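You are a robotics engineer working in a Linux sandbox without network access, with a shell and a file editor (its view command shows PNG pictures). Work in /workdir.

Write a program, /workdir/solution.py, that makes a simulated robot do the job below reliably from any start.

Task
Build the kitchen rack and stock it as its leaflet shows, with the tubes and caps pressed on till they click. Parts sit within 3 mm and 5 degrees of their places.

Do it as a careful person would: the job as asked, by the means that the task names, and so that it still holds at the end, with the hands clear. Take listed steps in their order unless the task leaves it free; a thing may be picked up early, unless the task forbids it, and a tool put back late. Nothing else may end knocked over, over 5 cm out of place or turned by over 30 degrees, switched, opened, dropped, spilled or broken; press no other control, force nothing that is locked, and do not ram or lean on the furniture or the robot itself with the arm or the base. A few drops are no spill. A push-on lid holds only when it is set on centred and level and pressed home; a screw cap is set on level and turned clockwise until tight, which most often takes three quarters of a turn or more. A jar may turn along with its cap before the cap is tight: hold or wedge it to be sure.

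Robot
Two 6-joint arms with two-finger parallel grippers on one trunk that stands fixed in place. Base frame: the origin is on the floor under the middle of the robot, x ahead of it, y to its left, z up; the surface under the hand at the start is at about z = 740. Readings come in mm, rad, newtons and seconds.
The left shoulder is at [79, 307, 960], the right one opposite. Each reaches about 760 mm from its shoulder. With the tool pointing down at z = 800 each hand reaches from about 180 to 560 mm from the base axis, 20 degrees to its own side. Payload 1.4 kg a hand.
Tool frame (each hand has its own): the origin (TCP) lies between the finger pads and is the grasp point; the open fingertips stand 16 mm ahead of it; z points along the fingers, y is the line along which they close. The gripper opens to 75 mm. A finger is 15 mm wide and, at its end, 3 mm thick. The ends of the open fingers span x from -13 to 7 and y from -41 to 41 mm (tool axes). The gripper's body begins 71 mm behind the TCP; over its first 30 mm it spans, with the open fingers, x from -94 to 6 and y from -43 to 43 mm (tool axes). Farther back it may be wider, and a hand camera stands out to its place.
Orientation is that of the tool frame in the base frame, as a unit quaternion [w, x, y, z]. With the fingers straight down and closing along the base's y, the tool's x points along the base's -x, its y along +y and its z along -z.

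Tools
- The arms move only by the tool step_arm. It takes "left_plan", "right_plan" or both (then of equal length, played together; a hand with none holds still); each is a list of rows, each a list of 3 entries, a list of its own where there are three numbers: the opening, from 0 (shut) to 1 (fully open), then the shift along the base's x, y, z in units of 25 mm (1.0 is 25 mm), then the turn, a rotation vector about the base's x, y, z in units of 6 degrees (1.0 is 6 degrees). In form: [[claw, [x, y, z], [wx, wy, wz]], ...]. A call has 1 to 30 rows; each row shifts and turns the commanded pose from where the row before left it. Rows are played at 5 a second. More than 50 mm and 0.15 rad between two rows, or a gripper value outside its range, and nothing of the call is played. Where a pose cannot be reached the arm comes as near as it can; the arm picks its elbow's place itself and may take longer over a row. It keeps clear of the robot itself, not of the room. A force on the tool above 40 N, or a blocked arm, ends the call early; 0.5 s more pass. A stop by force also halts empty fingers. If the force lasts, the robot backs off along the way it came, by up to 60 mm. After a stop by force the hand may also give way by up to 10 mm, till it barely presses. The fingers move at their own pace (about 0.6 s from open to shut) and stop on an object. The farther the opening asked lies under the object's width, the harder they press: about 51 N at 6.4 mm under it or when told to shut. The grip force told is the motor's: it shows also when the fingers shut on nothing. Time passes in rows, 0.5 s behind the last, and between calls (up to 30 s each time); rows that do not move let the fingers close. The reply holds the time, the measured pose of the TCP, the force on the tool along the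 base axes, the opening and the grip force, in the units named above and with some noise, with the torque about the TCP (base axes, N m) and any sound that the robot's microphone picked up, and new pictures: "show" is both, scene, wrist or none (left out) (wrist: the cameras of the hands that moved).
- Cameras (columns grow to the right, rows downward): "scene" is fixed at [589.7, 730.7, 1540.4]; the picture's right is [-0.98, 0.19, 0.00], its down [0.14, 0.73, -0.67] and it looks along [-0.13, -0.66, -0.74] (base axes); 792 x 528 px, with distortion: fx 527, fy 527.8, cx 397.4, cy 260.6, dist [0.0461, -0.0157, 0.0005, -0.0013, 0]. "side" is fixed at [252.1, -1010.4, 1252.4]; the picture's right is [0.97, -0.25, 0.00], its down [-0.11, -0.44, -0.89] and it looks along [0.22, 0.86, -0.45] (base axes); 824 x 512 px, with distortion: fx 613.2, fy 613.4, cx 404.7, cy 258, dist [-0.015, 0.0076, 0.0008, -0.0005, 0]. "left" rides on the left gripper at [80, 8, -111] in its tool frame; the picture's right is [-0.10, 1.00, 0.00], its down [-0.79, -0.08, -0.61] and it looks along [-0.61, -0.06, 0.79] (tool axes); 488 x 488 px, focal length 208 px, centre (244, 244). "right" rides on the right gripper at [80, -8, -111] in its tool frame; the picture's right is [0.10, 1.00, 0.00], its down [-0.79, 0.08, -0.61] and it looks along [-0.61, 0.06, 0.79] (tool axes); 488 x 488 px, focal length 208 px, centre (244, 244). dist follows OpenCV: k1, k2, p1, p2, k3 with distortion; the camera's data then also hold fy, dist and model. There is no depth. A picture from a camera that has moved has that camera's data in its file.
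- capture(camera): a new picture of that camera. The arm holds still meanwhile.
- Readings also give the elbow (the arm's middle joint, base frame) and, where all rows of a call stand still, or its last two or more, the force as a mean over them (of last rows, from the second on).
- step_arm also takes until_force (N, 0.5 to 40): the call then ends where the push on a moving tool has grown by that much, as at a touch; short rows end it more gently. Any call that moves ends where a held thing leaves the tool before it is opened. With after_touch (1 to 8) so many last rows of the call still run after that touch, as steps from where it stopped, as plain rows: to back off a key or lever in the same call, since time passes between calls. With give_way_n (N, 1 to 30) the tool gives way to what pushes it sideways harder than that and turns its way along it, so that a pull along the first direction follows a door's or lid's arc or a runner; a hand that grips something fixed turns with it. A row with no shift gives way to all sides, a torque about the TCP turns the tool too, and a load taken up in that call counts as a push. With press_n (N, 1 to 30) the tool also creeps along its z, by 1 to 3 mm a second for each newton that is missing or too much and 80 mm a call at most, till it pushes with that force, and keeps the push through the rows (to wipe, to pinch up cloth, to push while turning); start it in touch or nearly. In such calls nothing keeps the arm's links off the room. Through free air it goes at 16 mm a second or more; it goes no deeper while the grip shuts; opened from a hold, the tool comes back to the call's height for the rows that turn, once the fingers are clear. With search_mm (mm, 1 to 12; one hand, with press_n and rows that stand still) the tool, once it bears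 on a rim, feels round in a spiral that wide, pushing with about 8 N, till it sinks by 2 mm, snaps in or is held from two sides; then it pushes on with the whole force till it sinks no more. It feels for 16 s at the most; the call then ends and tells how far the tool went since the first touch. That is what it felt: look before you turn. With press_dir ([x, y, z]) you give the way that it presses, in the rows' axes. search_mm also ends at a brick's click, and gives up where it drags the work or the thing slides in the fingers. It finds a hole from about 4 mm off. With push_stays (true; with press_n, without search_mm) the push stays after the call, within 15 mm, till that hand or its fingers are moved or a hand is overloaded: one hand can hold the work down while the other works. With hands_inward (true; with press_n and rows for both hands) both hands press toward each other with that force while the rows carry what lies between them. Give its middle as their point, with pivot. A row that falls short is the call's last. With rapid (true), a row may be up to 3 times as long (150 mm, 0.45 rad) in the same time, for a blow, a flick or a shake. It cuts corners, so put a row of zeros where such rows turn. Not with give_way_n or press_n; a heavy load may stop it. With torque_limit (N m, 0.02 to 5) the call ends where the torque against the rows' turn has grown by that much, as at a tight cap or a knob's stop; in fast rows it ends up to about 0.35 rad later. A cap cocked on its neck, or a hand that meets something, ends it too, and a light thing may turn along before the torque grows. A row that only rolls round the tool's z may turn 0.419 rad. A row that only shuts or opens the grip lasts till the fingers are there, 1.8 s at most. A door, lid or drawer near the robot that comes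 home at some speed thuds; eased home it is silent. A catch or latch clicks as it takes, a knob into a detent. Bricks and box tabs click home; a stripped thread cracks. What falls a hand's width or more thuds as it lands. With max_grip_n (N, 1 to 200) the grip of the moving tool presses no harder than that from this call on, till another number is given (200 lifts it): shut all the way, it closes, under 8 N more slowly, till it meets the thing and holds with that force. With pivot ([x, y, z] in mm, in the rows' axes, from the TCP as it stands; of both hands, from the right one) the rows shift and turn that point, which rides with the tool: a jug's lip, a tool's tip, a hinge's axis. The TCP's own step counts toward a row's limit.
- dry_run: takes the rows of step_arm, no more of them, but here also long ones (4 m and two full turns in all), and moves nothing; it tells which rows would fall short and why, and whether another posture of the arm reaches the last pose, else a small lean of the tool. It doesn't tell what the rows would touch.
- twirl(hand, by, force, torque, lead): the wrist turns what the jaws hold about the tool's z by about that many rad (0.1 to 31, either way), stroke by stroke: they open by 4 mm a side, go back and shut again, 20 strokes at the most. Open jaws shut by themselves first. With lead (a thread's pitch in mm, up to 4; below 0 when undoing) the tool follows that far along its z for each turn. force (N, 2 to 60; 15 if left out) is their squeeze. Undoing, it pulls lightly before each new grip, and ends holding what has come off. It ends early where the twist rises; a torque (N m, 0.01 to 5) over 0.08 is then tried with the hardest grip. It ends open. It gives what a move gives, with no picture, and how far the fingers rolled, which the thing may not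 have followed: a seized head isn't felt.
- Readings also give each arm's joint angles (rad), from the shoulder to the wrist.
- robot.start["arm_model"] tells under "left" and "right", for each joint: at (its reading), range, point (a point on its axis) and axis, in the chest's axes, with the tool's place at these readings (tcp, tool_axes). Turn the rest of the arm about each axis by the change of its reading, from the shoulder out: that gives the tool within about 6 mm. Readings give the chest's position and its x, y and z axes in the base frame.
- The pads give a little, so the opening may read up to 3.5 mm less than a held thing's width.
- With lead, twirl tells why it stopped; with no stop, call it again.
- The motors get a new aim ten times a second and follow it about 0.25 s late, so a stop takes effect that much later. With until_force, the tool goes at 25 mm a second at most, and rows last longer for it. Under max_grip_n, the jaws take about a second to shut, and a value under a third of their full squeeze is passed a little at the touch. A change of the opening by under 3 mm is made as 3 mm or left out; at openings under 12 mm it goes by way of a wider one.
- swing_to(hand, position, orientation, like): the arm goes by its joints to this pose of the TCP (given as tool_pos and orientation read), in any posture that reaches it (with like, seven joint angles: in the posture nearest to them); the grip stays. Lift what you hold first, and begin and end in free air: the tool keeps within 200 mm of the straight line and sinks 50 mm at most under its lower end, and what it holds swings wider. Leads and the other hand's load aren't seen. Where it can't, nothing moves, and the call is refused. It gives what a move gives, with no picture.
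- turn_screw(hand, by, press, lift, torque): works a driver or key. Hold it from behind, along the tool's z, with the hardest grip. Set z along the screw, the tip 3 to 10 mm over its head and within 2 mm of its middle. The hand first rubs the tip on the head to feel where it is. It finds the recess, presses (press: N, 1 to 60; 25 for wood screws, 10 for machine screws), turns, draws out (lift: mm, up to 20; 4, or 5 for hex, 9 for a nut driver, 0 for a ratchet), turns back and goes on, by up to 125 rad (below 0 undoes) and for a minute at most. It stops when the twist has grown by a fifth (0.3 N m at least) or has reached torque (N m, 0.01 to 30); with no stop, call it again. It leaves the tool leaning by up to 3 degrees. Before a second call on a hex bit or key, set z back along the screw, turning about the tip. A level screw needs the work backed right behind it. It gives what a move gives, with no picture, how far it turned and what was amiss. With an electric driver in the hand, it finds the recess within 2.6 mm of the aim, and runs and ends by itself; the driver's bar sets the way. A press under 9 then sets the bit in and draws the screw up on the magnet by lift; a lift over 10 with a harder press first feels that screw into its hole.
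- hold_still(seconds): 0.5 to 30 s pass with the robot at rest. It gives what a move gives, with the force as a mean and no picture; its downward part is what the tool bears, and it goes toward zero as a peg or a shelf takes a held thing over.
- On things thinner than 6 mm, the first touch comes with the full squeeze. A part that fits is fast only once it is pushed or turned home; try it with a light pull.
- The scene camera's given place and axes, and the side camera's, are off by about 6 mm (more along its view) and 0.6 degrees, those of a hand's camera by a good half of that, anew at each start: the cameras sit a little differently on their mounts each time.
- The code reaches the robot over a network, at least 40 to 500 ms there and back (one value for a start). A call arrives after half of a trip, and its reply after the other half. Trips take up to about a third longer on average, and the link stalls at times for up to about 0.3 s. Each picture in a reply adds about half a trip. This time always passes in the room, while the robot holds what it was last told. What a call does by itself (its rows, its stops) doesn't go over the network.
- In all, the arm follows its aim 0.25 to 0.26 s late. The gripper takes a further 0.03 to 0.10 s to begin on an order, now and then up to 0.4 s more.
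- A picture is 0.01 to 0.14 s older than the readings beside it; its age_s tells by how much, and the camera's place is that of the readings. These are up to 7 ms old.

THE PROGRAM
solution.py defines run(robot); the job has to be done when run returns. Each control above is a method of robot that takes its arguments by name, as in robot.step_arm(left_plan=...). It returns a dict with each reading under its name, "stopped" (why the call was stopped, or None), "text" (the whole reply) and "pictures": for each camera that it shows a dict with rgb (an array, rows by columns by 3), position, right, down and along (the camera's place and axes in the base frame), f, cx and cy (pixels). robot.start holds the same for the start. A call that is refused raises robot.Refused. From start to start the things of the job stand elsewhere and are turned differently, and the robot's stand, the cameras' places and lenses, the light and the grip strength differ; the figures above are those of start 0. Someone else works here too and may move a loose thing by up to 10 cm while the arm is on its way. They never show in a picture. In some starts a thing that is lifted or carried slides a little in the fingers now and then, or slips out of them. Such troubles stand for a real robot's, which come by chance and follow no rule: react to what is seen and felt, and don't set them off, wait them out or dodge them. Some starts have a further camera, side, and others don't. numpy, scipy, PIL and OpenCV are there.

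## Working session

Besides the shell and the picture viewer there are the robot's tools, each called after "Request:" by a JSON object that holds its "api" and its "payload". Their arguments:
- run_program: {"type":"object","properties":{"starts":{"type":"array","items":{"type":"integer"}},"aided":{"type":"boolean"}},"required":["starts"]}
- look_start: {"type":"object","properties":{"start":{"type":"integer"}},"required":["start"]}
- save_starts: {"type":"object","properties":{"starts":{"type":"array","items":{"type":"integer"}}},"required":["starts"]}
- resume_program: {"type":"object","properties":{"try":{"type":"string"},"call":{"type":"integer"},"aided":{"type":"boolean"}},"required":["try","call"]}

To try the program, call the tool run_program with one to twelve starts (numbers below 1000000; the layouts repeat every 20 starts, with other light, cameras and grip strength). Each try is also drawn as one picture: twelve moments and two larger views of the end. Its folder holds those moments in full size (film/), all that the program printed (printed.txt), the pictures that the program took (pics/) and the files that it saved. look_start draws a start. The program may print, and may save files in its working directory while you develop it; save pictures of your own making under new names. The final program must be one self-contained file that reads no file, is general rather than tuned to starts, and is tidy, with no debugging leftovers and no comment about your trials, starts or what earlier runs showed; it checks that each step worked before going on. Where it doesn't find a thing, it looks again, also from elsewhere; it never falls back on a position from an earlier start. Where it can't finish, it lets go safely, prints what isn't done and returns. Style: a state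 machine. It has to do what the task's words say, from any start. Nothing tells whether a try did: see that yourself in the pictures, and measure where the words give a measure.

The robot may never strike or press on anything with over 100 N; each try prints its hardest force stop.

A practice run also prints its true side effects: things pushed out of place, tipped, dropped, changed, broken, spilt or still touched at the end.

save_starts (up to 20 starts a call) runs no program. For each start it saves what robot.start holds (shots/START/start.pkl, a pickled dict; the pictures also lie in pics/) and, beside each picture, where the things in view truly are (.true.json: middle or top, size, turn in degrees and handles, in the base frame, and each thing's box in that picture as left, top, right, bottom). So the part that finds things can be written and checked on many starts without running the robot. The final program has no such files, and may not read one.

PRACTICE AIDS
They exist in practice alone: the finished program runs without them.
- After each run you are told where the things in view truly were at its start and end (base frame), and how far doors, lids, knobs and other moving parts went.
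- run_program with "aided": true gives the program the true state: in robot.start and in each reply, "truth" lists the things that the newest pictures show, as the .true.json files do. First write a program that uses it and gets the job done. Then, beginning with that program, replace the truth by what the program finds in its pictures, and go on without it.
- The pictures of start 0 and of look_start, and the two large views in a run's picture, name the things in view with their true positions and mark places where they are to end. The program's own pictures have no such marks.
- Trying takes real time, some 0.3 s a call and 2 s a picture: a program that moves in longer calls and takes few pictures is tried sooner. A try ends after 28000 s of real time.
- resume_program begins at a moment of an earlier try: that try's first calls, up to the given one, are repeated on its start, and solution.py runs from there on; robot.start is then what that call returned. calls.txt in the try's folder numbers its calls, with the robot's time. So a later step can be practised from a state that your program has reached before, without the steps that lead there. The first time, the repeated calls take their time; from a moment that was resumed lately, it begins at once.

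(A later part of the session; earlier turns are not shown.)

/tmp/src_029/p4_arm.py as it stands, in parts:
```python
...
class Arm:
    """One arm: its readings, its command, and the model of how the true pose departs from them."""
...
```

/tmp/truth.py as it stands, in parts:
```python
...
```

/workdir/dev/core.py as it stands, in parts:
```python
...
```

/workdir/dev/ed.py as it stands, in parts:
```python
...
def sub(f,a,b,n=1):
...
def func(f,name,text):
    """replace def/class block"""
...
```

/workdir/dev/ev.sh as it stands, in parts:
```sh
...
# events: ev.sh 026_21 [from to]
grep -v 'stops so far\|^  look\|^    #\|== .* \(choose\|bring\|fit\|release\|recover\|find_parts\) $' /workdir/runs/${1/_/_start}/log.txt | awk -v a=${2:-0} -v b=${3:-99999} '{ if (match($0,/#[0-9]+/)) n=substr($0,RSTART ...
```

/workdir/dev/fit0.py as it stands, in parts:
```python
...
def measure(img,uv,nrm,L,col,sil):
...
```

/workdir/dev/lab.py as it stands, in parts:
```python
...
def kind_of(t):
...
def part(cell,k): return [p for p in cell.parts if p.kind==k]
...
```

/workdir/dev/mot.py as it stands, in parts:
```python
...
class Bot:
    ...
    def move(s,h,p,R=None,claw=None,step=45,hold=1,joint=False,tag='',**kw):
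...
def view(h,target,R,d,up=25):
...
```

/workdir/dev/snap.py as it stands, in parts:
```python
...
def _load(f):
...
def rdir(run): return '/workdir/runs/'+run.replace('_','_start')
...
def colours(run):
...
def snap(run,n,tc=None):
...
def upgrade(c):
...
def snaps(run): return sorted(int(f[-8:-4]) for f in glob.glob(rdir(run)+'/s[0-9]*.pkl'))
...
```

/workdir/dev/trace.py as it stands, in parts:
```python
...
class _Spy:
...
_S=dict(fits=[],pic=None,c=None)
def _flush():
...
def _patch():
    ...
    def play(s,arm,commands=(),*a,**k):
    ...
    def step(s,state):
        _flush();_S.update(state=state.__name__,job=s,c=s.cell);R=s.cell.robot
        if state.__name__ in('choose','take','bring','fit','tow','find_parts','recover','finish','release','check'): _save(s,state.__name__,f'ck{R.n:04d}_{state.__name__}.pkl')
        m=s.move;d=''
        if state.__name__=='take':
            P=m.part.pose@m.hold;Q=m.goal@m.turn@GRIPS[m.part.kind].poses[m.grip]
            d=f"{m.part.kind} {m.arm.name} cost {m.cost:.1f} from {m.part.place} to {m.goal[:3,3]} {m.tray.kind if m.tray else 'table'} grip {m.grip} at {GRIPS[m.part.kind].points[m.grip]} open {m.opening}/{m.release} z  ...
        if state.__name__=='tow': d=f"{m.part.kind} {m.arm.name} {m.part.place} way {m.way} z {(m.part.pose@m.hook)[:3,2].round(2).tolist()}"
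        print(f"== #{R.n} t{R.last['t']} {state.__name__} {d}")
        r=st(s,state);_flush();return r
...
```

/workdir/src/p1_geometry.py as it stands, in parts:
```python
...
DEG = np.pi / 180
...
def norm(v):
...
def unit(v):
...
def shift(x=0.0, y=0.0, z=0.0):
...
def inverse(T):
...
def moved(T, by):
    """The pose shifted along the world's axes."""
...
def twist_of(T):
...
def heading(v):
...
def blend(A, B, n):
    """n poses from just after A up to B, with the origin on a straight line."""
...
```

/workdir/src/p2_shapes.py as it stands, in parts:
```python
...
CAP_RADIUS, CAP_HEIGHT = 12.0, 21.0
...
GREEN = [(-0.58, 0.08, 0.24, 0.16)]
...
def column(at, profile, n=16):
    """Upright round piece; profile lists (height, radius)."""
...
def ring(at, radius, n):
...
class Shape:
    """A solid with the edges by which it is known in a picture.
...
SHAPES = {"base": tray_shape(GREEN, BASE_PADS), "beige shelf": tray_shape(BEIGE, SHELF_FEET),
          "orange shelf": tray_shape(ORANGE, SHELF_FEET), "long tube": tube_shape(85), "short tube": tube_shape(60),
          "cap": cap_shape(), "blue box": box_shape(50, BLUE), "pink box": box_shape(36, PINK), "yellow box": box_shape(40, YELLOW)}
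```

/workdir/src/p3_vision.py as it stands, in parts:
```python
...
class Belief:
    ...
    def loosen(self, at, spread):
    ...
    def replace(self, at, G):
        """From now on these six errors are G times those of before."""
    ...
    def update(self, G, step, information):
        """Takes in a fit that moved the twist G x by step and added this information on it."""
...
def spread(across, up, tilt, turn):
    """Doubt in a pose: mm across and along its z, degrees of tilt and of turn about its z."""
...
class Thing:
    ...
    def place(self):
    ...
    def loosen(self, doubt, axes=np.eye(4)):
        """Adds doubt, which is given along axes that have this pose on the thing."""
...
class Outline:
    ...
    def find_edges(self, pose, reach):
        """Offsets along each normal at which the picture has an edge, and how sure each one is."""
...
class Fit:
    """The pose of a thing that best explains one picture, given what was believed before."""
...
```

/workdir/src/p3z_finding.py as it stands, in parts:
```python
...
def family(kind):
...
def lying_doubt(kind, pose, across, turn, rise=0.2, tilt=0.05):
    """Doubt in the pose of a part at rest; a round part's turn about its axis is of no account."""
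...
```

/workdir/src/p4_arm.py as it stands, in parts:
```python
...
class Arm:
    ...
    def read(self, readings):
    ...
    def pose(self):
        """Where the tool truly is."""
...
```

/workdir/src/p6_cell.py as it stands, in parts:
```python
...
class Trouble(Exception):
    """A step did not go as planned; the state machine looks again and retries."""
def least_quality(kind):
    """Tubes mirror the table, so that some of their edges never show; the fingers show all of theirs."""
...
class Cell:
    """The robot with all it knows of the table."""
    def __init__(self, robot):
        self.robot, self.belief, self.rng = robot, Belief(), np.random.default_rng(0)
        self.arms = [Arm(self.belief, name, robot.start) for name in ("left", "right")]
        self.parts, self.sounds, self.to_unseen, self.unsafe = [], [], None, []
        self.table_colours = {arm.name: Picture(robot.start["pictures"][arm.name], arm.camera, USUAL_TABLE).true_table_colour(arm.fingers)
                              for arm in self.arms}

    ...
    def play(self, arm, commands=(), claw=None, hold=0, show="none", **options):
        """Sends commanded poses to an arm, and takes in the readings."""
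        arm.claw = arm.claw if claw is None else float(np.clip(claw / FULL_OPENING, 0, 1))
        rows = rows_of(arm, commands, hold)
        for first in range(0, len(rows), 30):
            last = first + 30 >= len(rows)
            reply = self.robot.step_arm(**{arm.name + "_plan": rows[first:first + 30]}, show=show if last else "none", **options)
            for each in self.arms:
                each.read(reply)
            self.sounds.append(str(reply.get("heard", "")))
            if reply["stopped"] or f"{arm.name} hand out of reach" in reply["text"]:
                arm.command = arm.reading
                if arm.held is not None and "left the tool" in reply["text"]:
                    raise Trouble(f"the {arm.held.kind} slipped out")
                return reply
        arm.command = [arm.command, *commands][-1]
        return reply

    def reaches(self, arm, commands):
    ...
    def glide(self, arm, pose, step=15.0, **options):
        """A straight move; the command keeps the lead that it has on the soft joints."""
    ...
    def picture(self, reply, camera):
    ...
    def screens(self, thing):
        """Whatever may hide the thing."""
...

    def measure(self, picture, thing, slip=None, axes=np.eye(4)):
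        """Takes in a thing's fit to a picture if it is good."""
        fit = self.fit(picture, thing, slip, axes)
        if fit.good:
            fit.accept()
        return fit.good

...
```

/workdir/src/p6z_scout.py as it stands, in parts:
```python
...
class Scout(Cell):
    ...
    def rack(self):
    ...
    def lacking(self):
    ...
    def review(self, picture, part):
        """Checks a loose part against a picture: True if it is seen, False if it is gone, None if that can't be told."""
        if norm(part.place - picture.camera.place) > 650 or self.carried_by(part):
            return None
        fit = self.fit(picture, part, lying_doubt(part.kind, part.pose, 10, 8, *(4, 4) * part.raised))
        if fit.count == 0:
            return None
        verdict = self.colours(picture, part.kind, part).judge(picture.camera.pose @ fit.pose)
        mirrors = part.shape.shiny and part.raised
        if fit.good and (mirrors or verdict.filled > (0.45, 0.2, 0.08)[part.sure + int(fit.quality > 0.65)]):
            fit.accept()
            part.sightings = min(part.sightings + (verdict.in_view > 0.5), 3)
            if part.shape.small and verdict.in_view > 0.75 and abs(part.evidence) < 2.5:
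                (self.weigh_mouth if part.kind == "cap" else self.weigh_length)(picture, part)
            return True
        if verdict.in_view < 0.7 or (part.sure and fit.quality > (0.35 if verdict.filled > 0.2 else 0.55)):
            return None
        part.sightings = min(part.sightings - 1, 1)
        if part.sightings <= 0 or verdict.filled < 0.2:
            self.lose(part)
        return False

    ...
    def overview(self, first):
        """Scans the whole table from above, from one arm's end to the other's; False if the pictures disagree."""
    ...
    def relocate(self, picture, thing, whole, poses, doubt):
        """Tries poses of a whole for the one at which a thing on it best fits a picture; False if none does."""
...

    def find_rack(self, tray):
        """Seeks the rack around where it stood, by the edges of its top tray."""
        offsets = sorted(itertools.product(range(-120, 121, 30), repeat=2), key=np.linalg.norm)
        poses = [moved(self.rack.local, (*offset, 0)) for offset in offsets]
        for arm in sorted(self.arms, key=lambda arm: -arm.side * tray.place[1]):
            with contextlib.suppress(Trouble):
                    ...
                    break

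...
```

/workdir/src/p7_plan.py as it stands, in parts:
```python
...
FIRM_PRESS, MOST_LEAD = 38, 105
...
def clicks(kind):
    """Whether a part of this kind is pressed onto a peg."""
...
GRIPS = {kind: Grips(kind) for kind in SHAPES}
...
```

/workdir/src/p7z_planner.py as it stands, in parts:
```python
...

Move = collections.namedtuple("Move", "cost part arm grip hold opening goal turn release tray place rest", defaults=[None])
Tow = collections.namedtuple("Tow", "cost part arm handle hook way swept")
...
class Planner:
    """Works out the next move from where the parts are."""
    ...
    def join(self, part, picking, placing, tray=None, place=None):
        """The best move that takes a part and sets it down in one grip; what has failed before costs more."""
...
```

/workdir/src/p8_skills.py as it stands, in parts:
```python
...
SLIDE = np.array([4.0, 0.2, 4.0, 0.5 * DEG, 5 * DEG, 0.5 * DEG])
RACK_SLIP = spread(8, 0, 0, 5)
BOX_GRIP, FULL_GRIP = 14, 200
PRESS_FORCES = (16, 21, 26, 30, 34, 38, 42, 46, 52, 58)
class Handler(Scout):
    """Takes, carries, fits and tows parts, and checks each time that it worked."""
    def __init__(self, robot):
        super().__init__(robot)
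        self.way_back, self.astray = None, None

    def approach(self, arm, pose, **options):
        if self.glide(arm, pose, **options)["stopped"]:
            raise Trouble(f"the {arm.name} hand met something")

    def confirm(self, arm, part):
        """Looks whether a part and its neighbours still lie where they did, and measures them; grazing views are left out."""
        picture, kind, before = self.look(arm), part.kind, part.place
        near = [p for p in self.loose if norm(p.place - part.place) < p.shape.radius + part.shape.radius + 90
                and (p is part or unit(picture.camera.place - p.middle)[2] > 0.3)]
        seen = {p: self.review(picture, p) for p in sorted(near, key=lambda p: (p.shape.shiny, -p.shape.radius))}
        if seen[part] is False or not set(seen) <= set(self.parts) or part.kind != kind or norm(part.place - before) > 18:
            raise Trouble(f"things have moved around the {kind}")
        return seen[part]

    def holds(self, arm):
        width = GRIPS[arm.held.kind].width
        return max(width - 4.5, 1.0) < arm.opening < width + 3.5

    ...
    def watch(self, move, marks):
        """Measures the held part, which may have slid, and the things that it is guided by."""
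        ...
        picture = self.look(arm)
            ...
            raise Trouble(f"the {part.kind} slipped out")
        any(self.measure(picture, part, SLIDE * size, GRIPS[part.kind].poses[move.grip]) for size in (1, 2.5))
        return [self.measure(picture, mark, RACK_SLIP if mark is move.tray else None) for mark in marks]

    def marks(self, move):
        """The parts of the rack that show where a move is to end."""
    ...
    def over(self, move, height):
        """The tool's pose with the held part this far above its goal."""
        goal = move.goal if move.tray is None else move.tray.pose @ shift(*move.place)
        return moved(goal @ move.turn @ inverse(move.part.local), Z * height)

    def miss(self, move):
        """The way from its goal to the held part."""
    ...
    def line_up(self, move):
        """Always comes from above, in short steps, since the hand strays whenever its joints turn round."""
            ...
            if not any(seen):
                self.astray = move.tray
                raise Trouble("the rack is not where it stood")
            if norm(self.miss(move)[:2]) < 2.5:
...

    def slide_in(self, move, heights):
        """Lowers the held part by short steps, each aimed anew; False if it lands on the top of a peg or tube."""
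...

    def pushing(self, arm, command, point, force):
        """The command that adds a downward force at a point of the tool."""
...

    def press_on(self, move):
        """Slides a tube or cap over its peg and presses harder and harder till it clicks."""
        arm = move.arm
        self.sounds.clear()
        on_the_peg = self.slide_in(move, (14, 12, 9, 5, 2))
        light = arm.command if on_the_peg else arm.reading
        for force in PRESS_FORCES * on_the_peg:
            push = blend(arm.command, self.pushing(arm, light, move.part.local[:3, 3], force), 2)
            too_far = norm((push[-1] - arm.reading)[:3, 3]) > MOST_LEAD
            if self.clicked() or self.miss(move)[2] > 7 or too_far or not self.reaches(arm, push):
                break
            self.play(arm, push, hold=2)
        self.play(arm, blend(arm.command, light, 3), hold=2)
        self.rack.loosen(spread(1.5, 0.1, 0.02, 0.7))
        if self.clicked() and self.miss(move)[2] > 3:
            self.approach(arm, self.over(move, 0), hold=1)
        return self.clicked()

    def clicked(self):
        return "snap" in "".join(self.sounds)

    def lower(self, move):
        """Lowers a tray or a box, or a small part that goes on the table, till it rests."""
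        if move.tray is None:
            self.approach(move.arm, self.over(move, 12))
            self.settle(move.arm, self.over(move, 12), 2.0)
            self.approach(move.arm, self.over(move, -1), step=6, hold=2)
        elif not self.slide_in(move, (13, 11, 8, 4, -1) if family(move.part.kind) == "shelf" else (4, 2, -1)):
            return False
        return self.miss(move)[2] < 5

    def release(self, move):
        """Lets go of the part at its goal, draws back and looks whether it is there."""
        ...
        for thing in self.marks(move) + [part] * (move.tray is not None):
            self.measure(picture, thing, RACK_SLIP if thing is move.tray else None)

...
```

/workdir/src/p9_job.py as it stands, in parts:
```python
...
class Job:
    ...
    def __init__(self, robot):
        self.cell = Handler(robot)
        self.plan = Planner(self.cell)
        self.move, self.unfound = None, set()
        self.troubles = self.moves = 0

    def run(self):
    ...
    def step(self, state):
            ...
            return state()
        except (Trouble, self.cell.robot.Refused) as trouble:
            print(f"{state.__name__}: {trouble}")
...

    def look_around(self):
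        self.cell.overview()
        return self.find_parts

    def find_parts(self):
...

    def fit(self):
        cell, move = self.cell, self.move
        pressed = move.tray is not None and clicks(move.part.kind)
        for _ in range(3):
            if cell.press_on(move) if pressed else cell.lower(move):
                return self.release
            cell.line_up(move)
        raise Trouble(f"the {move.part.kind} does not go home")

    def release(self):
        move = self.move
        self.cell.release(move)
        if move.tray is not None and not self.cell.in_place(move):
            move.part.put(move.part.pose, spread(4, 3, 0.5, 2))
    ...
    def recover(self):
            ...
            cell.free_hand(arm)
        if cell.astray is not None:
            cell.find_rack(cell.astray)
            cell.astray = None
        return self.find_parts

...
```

View /tmp/v.png

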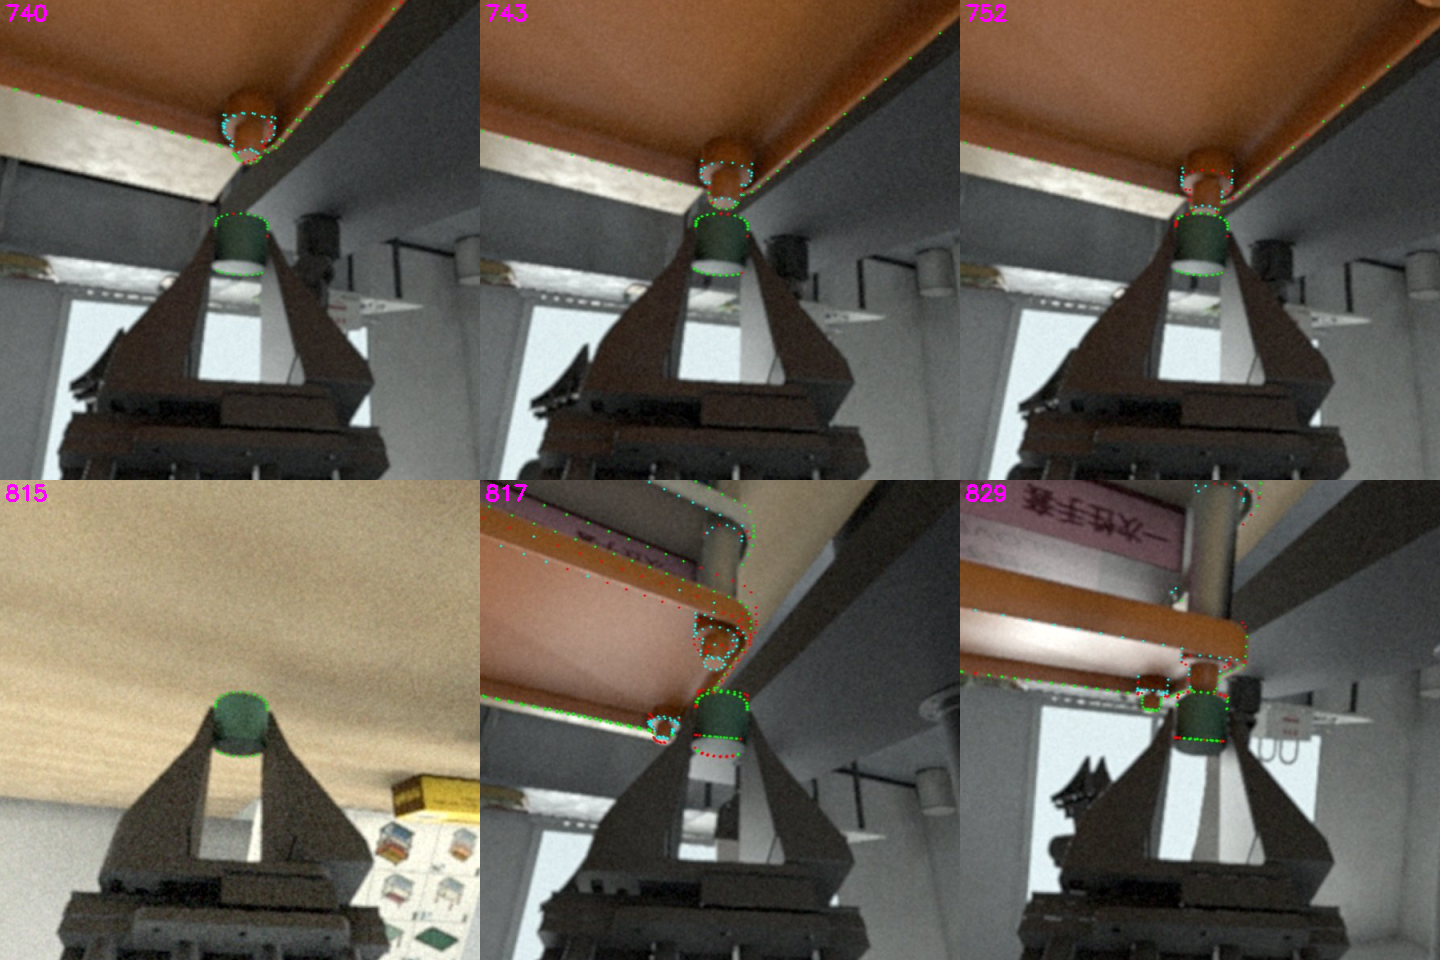

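```bash
cd /workdir/dev; export OMP_NUM_THREADS=1; cat > lu.py <<'E'
# replay line-up sequences; usage: lu.py variant runs...
from snap import *
from snap import _load
from lab import kind_of
import core,re,time
V=sys.argv[1];exec(open('/workdir/dev/variants.py').read())
rows=[];t0=time.process_time()
for run in sys.argv[2:]:
  d=rdir(run);N=snaps(run);CK=sorted(glob.glob(d+'/ck*.pkl'))
  for f,g in zip(CK,CK[1:]):
    if not(f.endswith('_bring.pkl') and g.endswith('_fit.pkl')): continue
    job,st,n=_load(f);c,m=job.cell,job.move;upgrade(c)
    if m.tray is None: continue
    if int(run[:3])<30: c.table_colours=colours(run)
    n1=int(g.split('ck')[-1][:4])
    for k in [x for x in N if n<x<=n1]:
        c0,cam,r,data,png,_=_load(f'{d}/s{k:04d}.pkl');data['rgb']=cv2.imdecode(png,1);r['pictures']={cam.kind:data}
        for a,b in zip(c.arms,c0.arms): a.read(r);a.read(r);a.lag=b.lag
        c.look=lambda arm,hold=2:c.picture(r,arm.camera)
        seen=c.watch(m,c.marks(m))
    T=[t for t in r['truth'] if kind_of(t)];mid=m.part.middle
    tp=min((t for t in T if family(kind_of(t))==family(m.part.kind)),key=lambda t:norm(t['centre']-mid),default=None)
    tt=min((t for t in T if family(kind_of(t))==family(m.tray.kind)),key=lambda t:norm(t['centre']-m.tray.middle),default=None)
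    if tp and tt and norm(tp['centre']-mid)<25:
        dy=((tt['yaw']-heading(m.tray.pose[:3,0])/DEG+90)%180-90)*DEG;peg=m.tray.pose[:3,:3]@np.array(m.place)
        e=((tp['centre']-mid)-(tt['centre']-m.tray.middle+np.cross(Z*dy,peg)))
        s=unit((mid-m.arm.camera.place)[:2]);rows.append((run,n1,m.part.kind,m.grip,e[:2]@s,s[0]*e[1]-s[1]*e[0],e[2],tp['tilt']))
pickle.dump(rows,open(f'/tmp/lu_{V}.pkl','wb'))
print('==',V,f'{time.process_time()-t0:.0f}s')
for k in('tube','cap','shelf','box'):
    A=np.array([r[4:7] for r in rows if family(r[2])==k]);h=norm(A[:,:2])
    print(k,len(A),'median',np.median(A,0).round(1),'sd',A.std(0).round(2),'>2:',(h>2).sum(),'>3:',(h>3).sum(),'>4:',(h>4).sum(),' '.join(f'{r[0][4:]}#{r[1]}:{r[4]:.0f},{r[5]:.0f}' for r in rows if family(r[2])==k and np.hypot(*r[4:6])>3.5))
E
cat > variants.py <<'E'
if 'f' in V:
    _fit=Cell.fit
    def fit(s,picture,thing,slip=None,axes=np.eye(4)):
        if slip is RACK_SLIP:
            f=_fit(s,picture,thing)
            if f.good and f.quality>0.55: return f
        return _fit(s,picture,thing,slip,axes)
    Cell.fit=fit
if 'r' in V: Arm.REST=spread(1.5,1.5,.5,.5)
E
R="030_40 030_41 030_42 030_44 030_46 030_47 030_48 030_52 030_54 029_26 029_31 029_32 029_33"; echo $R > R.txt; (python3 lu.py 0 $R > /tmp/a.txt 2>&1 & python3 lu.py f $R > /tmp/b.txt 2>&1; wait); cat /tmp/a.txt /tmp/b.txt | cut -c1-260
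```

```text
== 0 124s
tube 88 median [-0.4 -0.1  1.1] sd [1.48 0.97 1.32] >2: 21 >3: 3 >4: 2 41#159:-3,2 44#123:-7,-2 31#220:-6,1
cap 42 median [-1.4  0.1  0.4] sd [1.71 1.05 0.78] >2: 13 >3: 5 >4: 2 52#753:-9,-0 32#690:-4,0
shelf 24 median [ 0.5 -0.1 -1.1] sd [0.98 0.69 0.88] >2: 2 >3: 0 >4: 0 
box 33 median [0.2 0.1 1.2] sd [0.47 0.55 1.08] >2: 0 >3: 0 >4: 0 
== f 121s
tube 88 median [-0.4 -0.1  1.1] sd [1.48 0.97 1.32] >2: 20 >3: 3 >4: 2 41#159:-3,2 44#123:-7,-2 31#220:-6,1
cap 42 median [-1.4  0.1  0.4] sd [1.16 1.06 0.83] >2: 13 >3: 4 >4: 1 32#690:-4,0
shelf 24 median [ 0.5 -0.1 -1.1] sd [0.98 0.69 0.88] >2: 2 >3: 0 >4: 0 
box 33 median [0.2 0.1 1.2] sd [0.47 0.55 1.08] >2: 0 >3: 0 >4: 0 
```

```bash
cd /workdir/dev; sed -n '/^def round_shape/,/^$/p;/^class Round/,/^def /p' ../src/p2_shapes.py | head -60; python3 sh.py 029_31 205 220 2 | sed -E 's/ t[0-9.]+ / /; s/ w[0-9.]+ g[0-9.]+//' | grep -v '^ #.*miss' | cut -c1-210; python3 vv.py 030_44 113 116 122 029_31 216 219 -s 480 -w 5 -c 290,130,690,630; ls ../runs/029_start31/v02[01]*
```

```text
 #208 lead [0.8 -1.1 0.3] F[-0.5 -1.1 2.5]
 L210 long tub q0.50 n59 s2.0 [-1.3 -0.2 1.4][-0.1 1.1 -0.1] T[0 -3 -2]t90/91 | long tub NO q0.50 n59 s1.0 [-1.2 -0.2 1.9][-0.2 1.1 -0.1] T[0 -2 -1]t90/90
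== #210 bring
 L213 long tub NO q0.40 n58 s2.8 [0 0.3 -1.3][0.3 0.4 0.1] T[8 1 3]t2/179 | long tub q0.96 n54 s2.1 [7.3 0 -3][0.2 6.6 0] T[11 8 0]t2/174 +2
 L216 long tub q0.94 n53 s0.5 [0.1 0 0.2][0 0 0] T[13 9 2]t8/180 | base q0.85 n112 s2.3 [-0.1 2.1 0.3][0.3 0.2 -0.1] T[12 4 -2]y1t0/0 +1
 L219 long tub q0.95 n53 s0.3 [0 0 -0][0 0 0] T[13 9 1]t8/179 | base q0.87 n104 s1.8 [0.4 0.5 1][0.1 0.2 0] T[12 4 -2]y1t0/0 +1
== #220 fit
../runs/029_start31/v0202.jpg
../runs/029_start31/v0204.jpg
../runs/029_start31/v0210.jpg
../runs/029_start31/v0213.jpg
../runs/029_start31/v0216.jpg
../runs/029_start31/v0219.jpg
```

View /tmp/v.png

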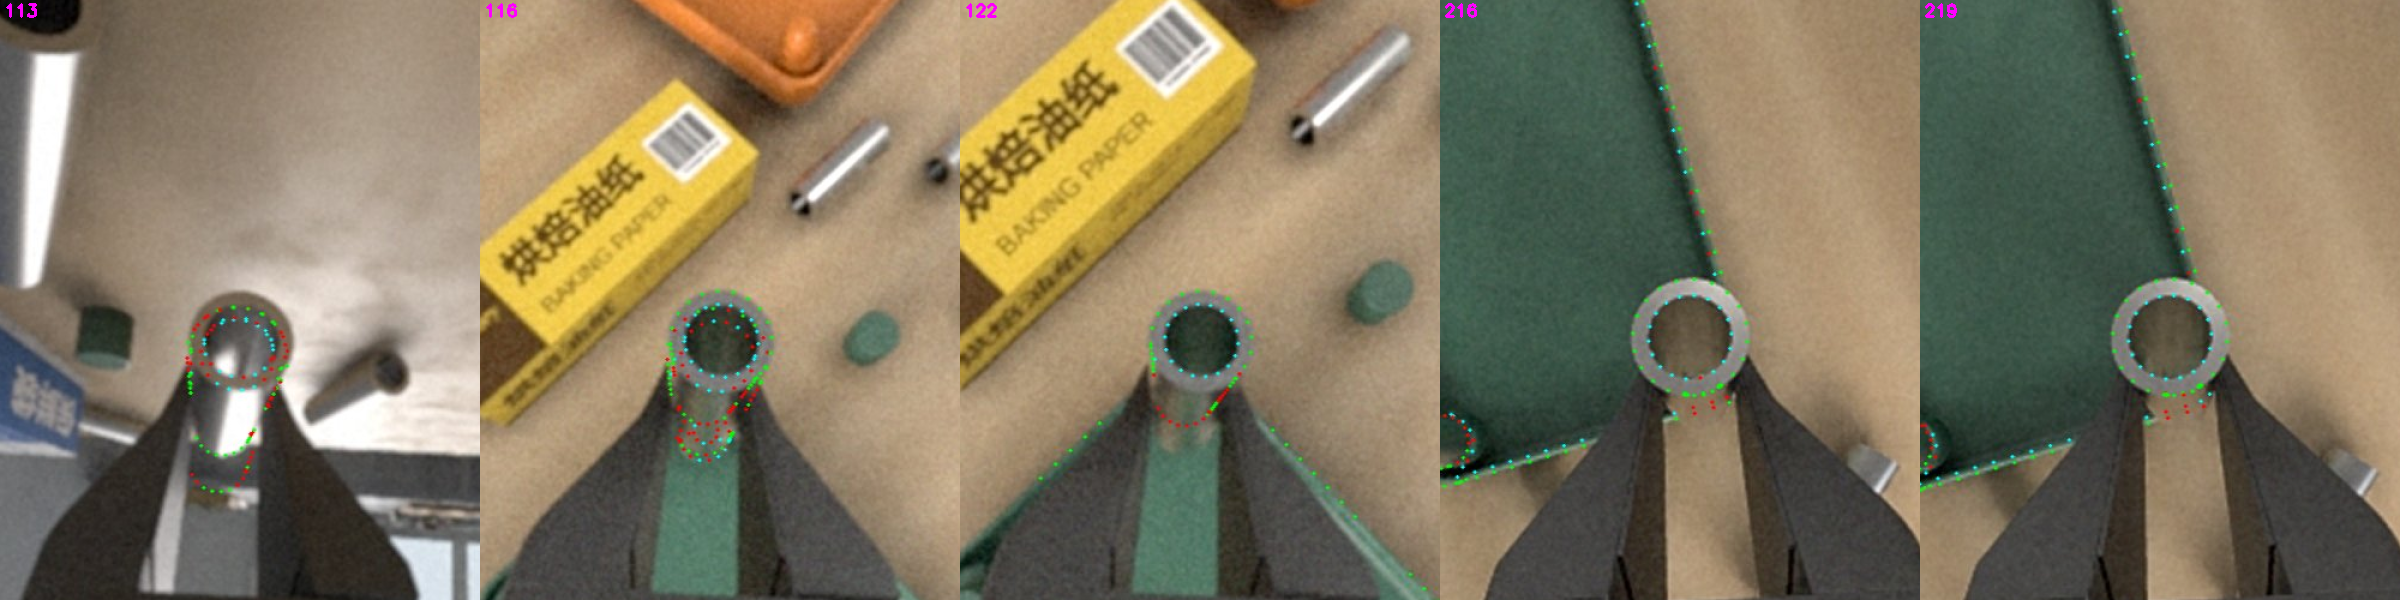

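```bash
cd /workdir/dev; export OMP_NUM_THREADS=1; python3 - <<'E'
from ed import *
func('p6','fit','''
    def fit(self, picture, thing, slips=(), axes=np.eye(4)):
        """Fits a thing to a picture; where that goes badly and a slip explains it, the slip is taken as real.

        Each slip is given as (doubt, price): it has to better the fit by that much. What is on the rack slips with the whole rack."""
        least, whole = least_quality(thing.kind), thing
        while isinstance(whole.parent, Thing):
            whole = whole.parent
        fit, doubt = Fit(picture, thing, self.screens(thing)), self.belief.P[whole.at, whole.at].copy()
        best, kept = fit.quality - 0.03 * fit.surprise - (fit.surprise > 6), doubt
        for slip, price in slips if fit.count > 0 and (fit.quality < least + 0.15 or fit.surprise > 3.5) else ():
            whole.loosen(slip, axes)
            other = Fit(picture, thing, self.screens(thing))
            well_seen = other.count > max(12, thing.shape.radius / 3 * (whole.parent is None))
            if well_seen and other.quality > max(least + 0.1, best + price):
                fit, best, kept = other, other.quality - price, self.belief.P[whole.at, whole.at].copy()
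            self.belief.P[whole.at, whole.at] = doubt
        self.belief.P[whole.at, whole.at] = kept
        fit.good = fit.quality > least and fit.surprise < 6
        return fit
''')
sub('p6','def measure(self, picture, thing, slip=None, axes=np.eye(4)):','def measure(self, picture, thing, slips=(), axes=np.eye(4)):')
sub('p6','fit = self.fit(picture, thing, slip, axes)','fit = self.fit(picture, thing, slips, axes)')
sub('p6z','fit = self.fit(picture, part, lying_doubt(part.kind, part.pose, 10, 8, *(4, 4) * part.raised))','fit = self.fit(picture, part, [(lying_doubt(part.kind, part.pose, 10, 8, *(4, 4) * part.raised), 0.12)])')
sub('p8','RACK_SLIP = spread(8, 0, 0, 5)','SLIDES = [(0.35 * SLIDE, 0.05), (SLIDE, 0.15), (2.5 * SLIDE, 0.2)]\nRACK_SLIPS = [(spread(8, 0, 0, 5), 0.25)]')
sub('p8','        any(self.measure(picture, part, SLIDE * size, GRIPS[part.kind].poses[move.grip]) for size in (1, 2.5))\n','        self.measure(picture, part, SLIDES, GRIPS[part.kind].poses[move.grip])\n')
sub('p8','RACK_SLIP if mark is move.tray else None','RACK_SLIPS * (mark is move.tray)')
sub('p8','RACK_SLIP if thing is move.tray else None','RACK_SLIPS * (thing is move.tray)')
E
grep -n 'cap\|tube' ../src/p2_shapes.py | cut -c1-220; cat > variants.py <<'E'
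if 'r' in V: Arm.REST=spread(1.5,1.5,.5,.5)
E
(python3 lu.py 0 $(cat R.txt) > /tmp/a.txt 2>&1 & python3 lu.py r $(cat R.txt) > /tmp/b.txt 2>&1; wait); cat /tmp/a.txt /tmp/b.txt | cut -c1-260;  f(){ python3 sh.py $1 $2 $3 3 | sed -E 's/ t[0-9.]+ / /; s/ w[0-9.]+ g[0-9.]+//' | cut -c1-250; }; f 030_48 116 128; f 030_41 493 506; f 030_44 597 604
```

```text
172:def tube_shape(length):
173:    """The origin is the tube's middle, z its axis."""
181:def cap_shape():
182:    """The origin is the middle of the cap's mouth."""
245:          "orange shelf": tray_shape(ORANGE, SHELF_FEET), "long tube": tube_shape(85), "short tube": tube_shape(60),
246:          "cap": cap_shape(), "blue box": box_shape(50, BLUE), "pink box": box_shape(36, PINK), "yellow box": box_shape(40, YELLOW)}
== 0 136s
tube 88 median [-0.4 -0.1  1.1] sd [1.32 0.95 1.24] >2: 18 >3: 2 >4: 1 41#159:-3,2 31#220:-6,1
cap 42 median [-1.3  0.1  0.4] sd [1.2  1.05 0.86] >2: 13 >3: 4 >4: 1 32#690:-4,0
shelf 24 median [ 0.5  0.  -1.1] sd [1.06 0.79 0.89] >2: 3 >3: 0 >4: 0 
box 33 median [0.2 0.1 1.2] sd [0.47 0.54 1.1 ] >2: 0 >3: 0 >4: 0 
== r 139s
tube 88 median [-0.5 -0.1  1.2] sd [1.41 0.97 1.23] >2: 18 >3: 3 >4: 2 41#159:-3,2 42#568:-5,1 31#220:-6,1
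cap 42 median [-1.4  0.1  0.2] sd [1.37 1.05 0.92] >2: 12 >3: 4 >4: 2 52#680:-5,0 32#690:-4,0
shelf 24 median [ 0.6  0.3 -1.1] sd [1.06 0.87 0.96] >2: 4 >3: 0 >4: 0 
box 33 median [0.2 0.2 1.2] sd [0.48 0.52 1.12] >2: 0 >3: 0 >4: 0 
 L117 yellow b q0.66 n38 s1.8 [-0.5 0 0.5][-0.4 0 -0.3] T[-3 -2 -1]y-1t1/0
== #117 bring
 L120 yellow b NO q0.23 n38 s2.3 [0 0.1 -0.5][0 0.8 0.1] T[-5 9 -8]y0t9/1 | yellow b q0.62 n40 s1.6 [-3.7 -0.2 -7.1][-0.1 8 -0.1] T[-4 9 -1]y0t9/9
== #120 fit
 #121 miss [-0.7 -1.8 12] [0.3 0 -0.6] lead [0.7 -5.8 -0] F[0.7 0.8 2.8]
 ?? #122 stopped in row 5 (right hand): the force on the tool passed its limit at 47 N (the readings are from after the stop); the commanded pose is now the measured one
 !! #122 stopped in row 5 (right hand): the force on the tool passed its limit at 47 N (the readings are from after the stop); the commanded pose is now the measured one
 #122 miss [-1.9 0.5 4.1] [0.2 -0.2 -0.6] lead [0 0 0] F[-1.6 3.1 13.1]
fit: the right hand met something
== #122 recover
 L128 yellow b q0.67 n39 s1.6 [0.5 0.3 1.6][0 -1 0.3] T[-3 -2 -2]y0t1/1
 L495 pink box q0.87 n75 s0.3 [0.1 0 -0][0 0 0] T[2 -8 0]y-1t1/1 | beige sh q0.78 n39 s1.3 [-0.2 0.5 0.5][-0.1 0 0] T[2 -8 -1]y-2t0/1 | short tu q0.74 n40 s1.4 [0.2 -0.3 -0.5][-0.1 0 -0] T[2 -5 -1]t0/180 +1
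 L498 pink box q0.86 n75 s0.5 [0.1 0 -0.1][0 0 0] T[2 -7 0]y-1t0/1 | beige sh q0.69 n38 s1.3 [0 -0.6 -0][-0.3 0 -0.1] T[2 -8 -1]y-2t0/1 | short tu q0.68 n24 s2.6 [0.9 -0.1 -0.8][0.1 0.1 0.1] T[2 -5 -1]t0/180 +1
== #502 fit
 #503 miss [-0.4 -0.5 2.5] [0.1 0.1 -0.1] lead [1 0.7 0.7] F[4.6 8 -0.1]
 #504 miss [1.4 2.6 6] [0.6 -0.3 -0.1] lead [0.5 -2 -2.5] F[-2.9 -4.5 -2.3]
 #505 miss [-1 -1.1 0.4] [-0.2 0.2 0.2] lead [1.2 -1 -3.8] F[0.9 1.3 0.9]
== #505 release
 #506 miss [-0.7 -0.9 -0.5] [-0.1 0.1 0.1] lead [0.8 -1.1 -3.2] F[1.4 2.6 1.5]
release: the pink box is off its place
 L599 pink box q0.72 n59 s0.9 [0.2 0.1 -0.1][0 0 0] T[5 -4 1]y-1t0/0 | beige sh q0.78 n39 s1.5 [0.2 -0.1 -0.2][0.2 0 -0.1] T[6 -4 -2]y0t0/0 | short tu q0.76 n38 s3.1 [0.4 0 -0.1][0.2 0.4 0.1] T[6 -3 -2]t0/179 +1
== #600 fit
 #601 miss [0.7 0.3 4.5] [0.1 -0.3 0] lead [0 -0.7 -4.2] F[-0.3 -0.4 1.8]
 #602 miss [0.6 0.2 1.4] [-0.2 0.1 -0] lead [-0.7 -1.1 -3.7] F[-3.8 -3.1 -0.8]
 #603 miss [-1.2 -1 -0.4] [-0.4 0.4 0] lead [0.5 -0.2 -4.2] F[0.7 0.3 0.8]
== #603 release
 #604 miss [-1.4 -1.2 -3] [-0.2 0.2 -0] lead [0.7 0 -2] F[2.3 1.9 0.9]
release: the pink box is off its place
```

```bash
cd /workdir/dev; export OMP_NUM_THREADS=1; sed -n '168,190p' ../src/p2_shapes.py | cut -c1-220; cat > cb.py <<'E'
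from snap import *
from snap import _load
# free fits of held caps: residual of each edge
import collections
R=collections.defaultdict(list)
for run in open('R.txt').read().split():
  d=rdir(run);N=snaps(run)
  for f in sorted(glob.glob(d+'/ck*_bring.pkl')):
    job,st,n=_load(f);m=job.move
    if m.part.kind!='cap' or m.tray is None: continue
    c,p=snap(run,n);m=c.move;F=Fit(p,m.part,c.screens(m.part));o=F.outline
    off,sure=o.find_edges(F.pose,3);i=(sure*np.exp(-off**2/4)).argmax(1);r=off[np.arange(len(i)),i];ok=sure[np.arange(len(i)),i]>.5
    z=o.points[:,2];lab=np.where(z<.5,'mouth',np.where(z>CAP_HEIGHT-.5,'top','side'))
    print(run,n,m.grip,*[f'{k} {np.median(r[ok&(lab==k)]):.2f}({(ok&(lab==k)).sum()})' for k in('mouth','side','top') if (ok&(lab==k)).any()],(F.step[:3]).round(1)) if run in('030_40','030_47','030_52','029_32') else 0
E
python3 cb.py 2>&1 | tail -20
```

```text
             + lattice(np.linspace(-84, 84, 8), np.linspace(-44, 44, 5), [9], 9) + lattice((-px, px), (-py, py), (7 - feet, 25), 7))
    return Shape(hulls, colours, outlines, creases, flanks, blocks, balls)


def tube_shape(length):
    """The origin is the tube's middle, z its axis."""
    origin, ends = np.zeros(3), (-length / 2, length / 2)
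    profile = [(z, TUBE_RADIUS) for z in ends]
    return Shape([column(origin, profile)], STEEL, [ring(Z * z, TUBE_RADIUS, 20) for z in ends],
                 [ring(Z * z, TUBE_BORE, 18) for z in ends], [(origin, z, TUBE_RADIUS, 0, TUBE_RADIUS, 8) for z in ends],
                 [(0, 0, *[TUBE_RADIUS] * 3, *ends)], lattice([0], [0], np.linspace(ends[0] + 9, ends[1] - 9, 7), TUBE_RADIUS), shiny=True)


def cap_shape():
    """The origin is the middle of the cap's mouth."""
    origin, profile = np.zeros(3), [(0, CAP_RADIUS), (CAP_HEIGHT, CAP_RADIUS)]
    return Shape([column(origin, profile)], GREEN, [ring(Z * z, r, 24) for z, r in profile], [],
                 [(origin, *profile[0], *profile[1], 6)], [(0, 0, *[CAP_RADIUS] * 3, 0, CAP_HEIGHT)],
                 [(0, 0, CAP_HEIGHT / 2, CAP_RADIUS)])


def box_shape(height, colours):
    """The origin is the middle of the box's bottom."""
030_40 579 4 mouth -0.14(12) side -0.69(1) top -0.18(8) [ 1.5 -0.  -1.1]
030_40 610 4 mouth -0.24(12) top -0.26(8) [ 1.3 -0.1 -0.5]
030_40 654 4 mouth -0.19(8) top -0.06(8) [ 1.7 -0.1  0.7]
030_40 687 7 mouth 0.10(13) side -0.45(3) top -0.05(21) [-0.8  0.   0.7]
030_47 598 4 mouth -0.08(12) side -0.19(1) top -0.04(9) [ 1.1 -0.1  0.5]
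030_47 635 5 mouth 0.04(13) side 0.19(3) top 0.02(9) [-0.5 -0.   0.6]
030_47 677 4 mouth -0.15(12) side -0.04(1) top -0.20(9) [ 1.5  0.  -0.5]
030_47 721 7 mouth -0.01(13) side 0.25(4) top 0.22(20) [-0.9 -0.1  0.5]
030_47 790 6 mouth -0.05(11) side -0.26(4) top 0.10(5) [-0.8  0.4  0.2]
030_52 601 4 mouth -0.33(12) side -0.04(1) top -0.39(9) [ 1.7  0.1 -1.1]
030_52 638 4 mouth 0.23(12) side -0.14(3) top 0.57(9) [-1.7  0.1  1.4]
030_52 670 5 mouth 0.04(13) side 0.08(2) top -0.09(9) [-0.5 -0.1 -0.8]
030_52 738 5 mouth -0.15(13) side -0.12(3) top -0.12(10) [ 0.3  0.3 -0.9]
030_52 815 4 mouth -0.26(13) side -0.23(2) top -0.25(8) [ 1.7  0.2 -1.2]
030_52 894 6 mouth -0.06(13) side 0.33(3) top -0.12(10) [-0.  -0.   0.1]
029_32 631 4 mouth -0.15(12) side -0.15(2) top -0.19(8) [ 1.3  0.2 -0.1]
029_32 678 4 mouth -0.11(12) side -0.19(1) top -0.17(8) [ 0.9 -0.1 -0.6]
029_32 721 5 mouth -0.08(14) side -0.06(3) top -0.12(10) [ 0.8 -0.2  0. ]
029_32 760 4 mouth -0.18(12) side -0.22(1) top -0.15(8) [ 1.8  0.1 -0.3]
```

```bash
cd /workdir/dev; export OMP_NUM_THREADS=1; python3 - <<'E'
s=open('lu.py').read()
s=s.replace("job,st,n=_load(f);c,m=job.cell,job.move;upgrade(c)","n=int(f.split('ck')[-1][:4]);c,p=snap(run,n);m=c.move")
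s=s.replace("    n1=int(","    if os.environ.get('K') and family(m.part.kind)!=os.environ['K']: continue\n    c.look=lambda arm,hold=2:p;c.watch(m,[])\n    n1=int(").replace('import core,re,time','import core,re,time,os')
s=s.replace("A=np.array([r[4:7] for r in rows if family(r[2])==k]);","A=np.array([r[4:7] for r in rows if family(r[2])==k])\n    if not len(A): continue\n    ")
open('lu.py','w').write(s)
open('variants.py','w').write('''
if V[0]=='c':
    a,b,r=map(float,V[1:].split(','));origin,profile=np.zeros(3),[(a,r),(CAP_HEIGHT-b,r)]
    SHAPES['cap']=Shape([column(origin, profile)], GREEN, [ring(Z * z, r, 24) for z, r in profile], [],[(origin, *profile[0], *profile[1], 6)], [(0, 0, *[CAP_RADIUS] * 3, 0, CAP_HEIGHT)],[(0, 0, CAP_HEIGHT / 2, CAP_RADIUS)])
''')
E
export K=cap; (for v in 0 c0.15,0.15,12; do python3 lu.py $v $(cat R.txt); done > /tmp/a.txt 2>&1 & for v in c0.3,0.3,12 c0.2,0.2,11.85; do python3 lu.py $v $(cat R.txt); done > /tmp/b.txt 2>&1; wait); cat /tmp/a.txt /tmp/b.txt | cut -c1-260
```

```text
== 0 33s
cap 42 median [-1.3  0.1  0.4] sd [1.21 1.05 0.85] >2: 13 >3: 4 >4: 1 32#690:-4,0
== c0.15,0.15,12 32s
cap 42 median [-0.8  0.1  0.3] sd [1.24 1.05 0.82] >2: 9 >3: 2 >4: 0 32#690:-4,0
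== c0.3,0.3,12 33s
cap 42 median [-0.3  0.1  0. ] sd [1.36 1.03 0.88] >2: 7 >3: 3 >4: 1 52#680:-4,0 32#690:-4,0
== c0.2,0.2,11.85 33s
cap 42 median [-0.2  0.1  0.1] sd [1.32 1.04 0.84] >2: 9 >3: 3 >4: 0 
```

```bash
cd /workdir/dev; export OMP_NUM_THREADS=1; python3 - <<'E'
from ed import *
sub('p2','''    """The origin is the middle of the cap's mouth."""
    origin, profile = np.zeros(3), [(0, CAP_RADIUS), (CAP_HEIGHT, CAP_RADIUS)]''','''    """The origin is the middle of the cap's mouth. Its rims show a little within its size."""
    origin, profile = np.zeros(3), [(0.2, CAP_RADIUS - 0.15), (CAP_HEIGHT - 0.2, CAP_RADIUS - 0.15)]''')
func('p8','approach','')
func('p6','settle','''
    def approach(self, arm, pose, **options):
        if self.glide(arm, pose, **options)["stopped"]:
            raise Trouble(f"the {arm.name} hand met something")

    def settle(self, arm, pose, tolerance=1.0, tries=4):
        """Small corrections, until the hand is at the pose; one that makes it bear on something is taken back."""
        free = arm.force[2]
        for _ in range(tries):
            miss, before = twist_of(inverse(arm.pose) @ pose), arm.command
            if np.hypot(norm(miss[:3]), 50 * norm(miss[3:])) < tolerance:
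                break
            self.approach(arm, pose, hold=1)
            if arm.force[2] > free + 14:
                self.play(arm, [before], hold=1)
                break
''')
sub('p6','''                arm.command = arm.reading
                if arm.held''','''                arm.command, self.bumped = arm.reading, self.bumped or "force" in str(reply["stopped"])
                if arm.held''')
sub('p6','self.parts, self.sounds, self.to_unseen, self.unsafe = [], [], None, []','self.parts, self.sounds, self.to_unseen, self.unsafe, self.bumped = [], [], None, [], False')
sub('p8','self.way_back, self.astray = None, None','self.way_back = None')
sub('p8','''                self.astray = move.tray
''','''                self.bumped = True
''')
sub('p8','''        goal = move.goal if move.tray is None else move.tray.pose @ shift(*move.place)
        return moved(goal @ move.turn @ inverse(move.part.local), Z * height)''','''        goal = move.goal if move.tray is None else move.tray.pose @ shift(*move.place)
        tool = goal @ move.turn @ inverse(move.part.local)
        across = unit(np.cross(tool[:3, 1], Z))
        return moved(tool, Z * height - move.beyond * across * np.sign(across @ tool[:3, :3] @ move.arm.camera.local[:3, 3]))''')
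sub('p8','''"""The tool's pose with the held part this far above its goal."""''','''"""The tool's pose with the held part this far above its goal, and as far beyond it, seen from the camera, as the move asks."""''')
sub('p7z','''tray place rest", defaults=[None])''','''tray place rest beyond", defaults=[None, 0])''')
func('p8','slide_in','''
    def slide_in(self, move, heights, guided=-np.inf):
        """Lowers the held part by short steps till it meets something, and tells how high it then is.

        Each step is aimed anew, but from the height at which a peg or tube guides it."""
        arm, free = move.arm, move.arm.force[2]
        for height in heights:
            left = self.miss(move)[2]
            if left > height + 1.5 or height > 10:
                self.approach(arm, self.over(move, height) if left > guided else moved(arm.pose, Z * (height - left)), hold=2)
            if arm.force[2] > free + 9 and self.miss(move)[2] > height + 1.5:
                break
        return self.miss(move)[2]
''')
func('p8','press_on','''
    def press_on(self, move):
        """Slides a tube or cap over its peg and presses harder and harder till it clicks."""
        arm = move.arm
        self.sounds.clear()
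        on_the_peg = self.slide_in(move, (14, 12, 9, 5, 2), 11) < 11
        light = arm.command if on_the_peg else arm.reading
        for force in PRESS_FORCES * int(on_the_peg):
            push = blend(arm.command, self.pushing(arm, light, move.part.local[:3, 3], force), 2)
            too_far = norm((push[-1] - arm.reading)[:3, 3]) > MOST_LEAD
            stuck = self.miss(move)[2] > 7 and force > PRESS_FORCES[1]
            if self.clicked() or stuck or too_far or not self.reaches(arm, push):
                break
            self.play(arm, push, hold=2)
        self.play(arm, blend(arm.command, light, 3), hold=2)
        self.rack.loosen(spread(1.5, 0.1, 0.02, 0.7))
        if self.clicked() and self.miss(move)[2] > 3:
            self.approach(arm, self.over(move, 0), hold=1)
        return self.clicked()
''')
func('p8','lower','''
    def lower(self, move):
        """Lowers a tray or a box, or a small part that goes on the table, till it rests."""
        if move.tray is None:
            self.approach(move.arm, self.over(move, 13))
            self.settle(move.arm, self.over(move, 13), 2.0)
            return self.slide_in(move, (8, 4, 1, -1)) < 8
        if family(move.part.kind) == "shelf":
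            return self.slide_in(move, (13, 11, 8, 4, -1, -1), 9) < 5
        return self.slide_in(move, (4, 2, -1, -1)) < 5
''')
func('p9','fit','''
    def fit(self):
        cell, move = self.cell, self.move
        pressed = move.tray is not None and clicks(move.part.kind)
        retries = () if move.tray is None else (3, -3, 6, -6) if pressed else (0, 0)
        for beyond in (*retries, None):
            if cell.press_on(move) if pressed else cell.lower(move):
                return self.release
            if beyond is not None:
                move = move._replace(beyond=beyond)
                cell.line_up(move)
        raise Trouble(f"the {move.part.kind} does not go home")
''')
sub('p9','''        if cell.astray is not None:
            cell.find_rack(cell.astray)
            cell.astray = None
''','''        if cell.bumped:
            cell.find_rack()
''')
func('p6z','find_rack','''
    def find_rack(self):
        """Seeks the rack around where it stood, by the edges of its top tray; a bare base is checked like any loose part."""
        trays = [p for p in self.parts if family(p.kind) == "shelf" and p.parent is not None]
        if any(p.parent is not None for p in self.parts):
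            tray, offsets = max([self.rack, *trays], key=lambda p: p.place[2]), itertools.product(range(-120, 121, 30), repeat=2)
            poses = [moved(self.rack.local, (*offset, 0)) for offset in sorted(offsets, key=np.linalg.norm)]
            for arm in sorted(self.arms, key=lambda arm: -arm.side * tray.place[1]):
                with contextlib.suppress(Trouble):
                    if self.relocate(self.view(arm, tray.middle, 300, -Z), tray, self.rack, poses, spread(12, 0.2, 0.05, 10)):
                        break
        elif "base" not in self.lacking():
            self.rack.sightings = 1
        self.bumped = False
''')
sub('p9','''        self.cell = Handler(robot)
        self.plan = Planner(self.cell)
        self.move, self.unfound = None, set()
        self.troubles = self.moves = 0
''','''        self.robot, self.cell, self.plan = robot, None, None
        self.move, self.unfound = None, set()
        self.overviews = self.troubles = self.moves = 0
''')
sub('p9','(Trouble, self.cell.robot.Refused) as','(Trouble, self.robot.Refused) as')
sub('p9','''        self.cell.overview()
        return self.find_parts
''','''        self.cell = Handler(self.robot)
        self.plan, self.overviews = Planner(self.cell), self.overviews + 1
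        agreed = self.cell.overview(self.cell.arms[1 - self.overviews % 2])
        return self.find_parts if agreed or self.overviews > 2 else self.look_around
''')
sub('/workdir/dev/trace.py',"_flush();_S.update(state=state.__name__,job=s,c=s.cell);R=s.cell.robot","_flush();_S.update(state=state.__name__,job=s,c=s.cell);R=s.robot")
E
grep -h '!! #' ../runs/030_start*/log.txt ../runs/029_start*/log.txt | sed -E 's/#[0-9]+ t[0-9.]+//; s/[0-9]+/N/g' | sort | uniq -c | sort -rn | cut -c1-200 | head
```

```text
    173    !!   snap
      9    !!  stopped in row N (right hand): the force on the tool passed its limit at N N (the readings are from after the stop); the commanded pose is now the measured one 
      7    !!  stopped in row N (left hand): the held thing left the tool; the commanded pose is now the measured one 
      7    !!  stopped in row N (left hand): the force on the tool passed its limit at N N (the readings are from after the stop); the commanded pose is now the measured one 
      1    !!  stopped in row N (right hand): the held thing left the tool; the commanded pose is now the measured one 
      1    !!  stopped in row N (left hand): the arm was blocked; the commanded pose is now the measured one snap
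```

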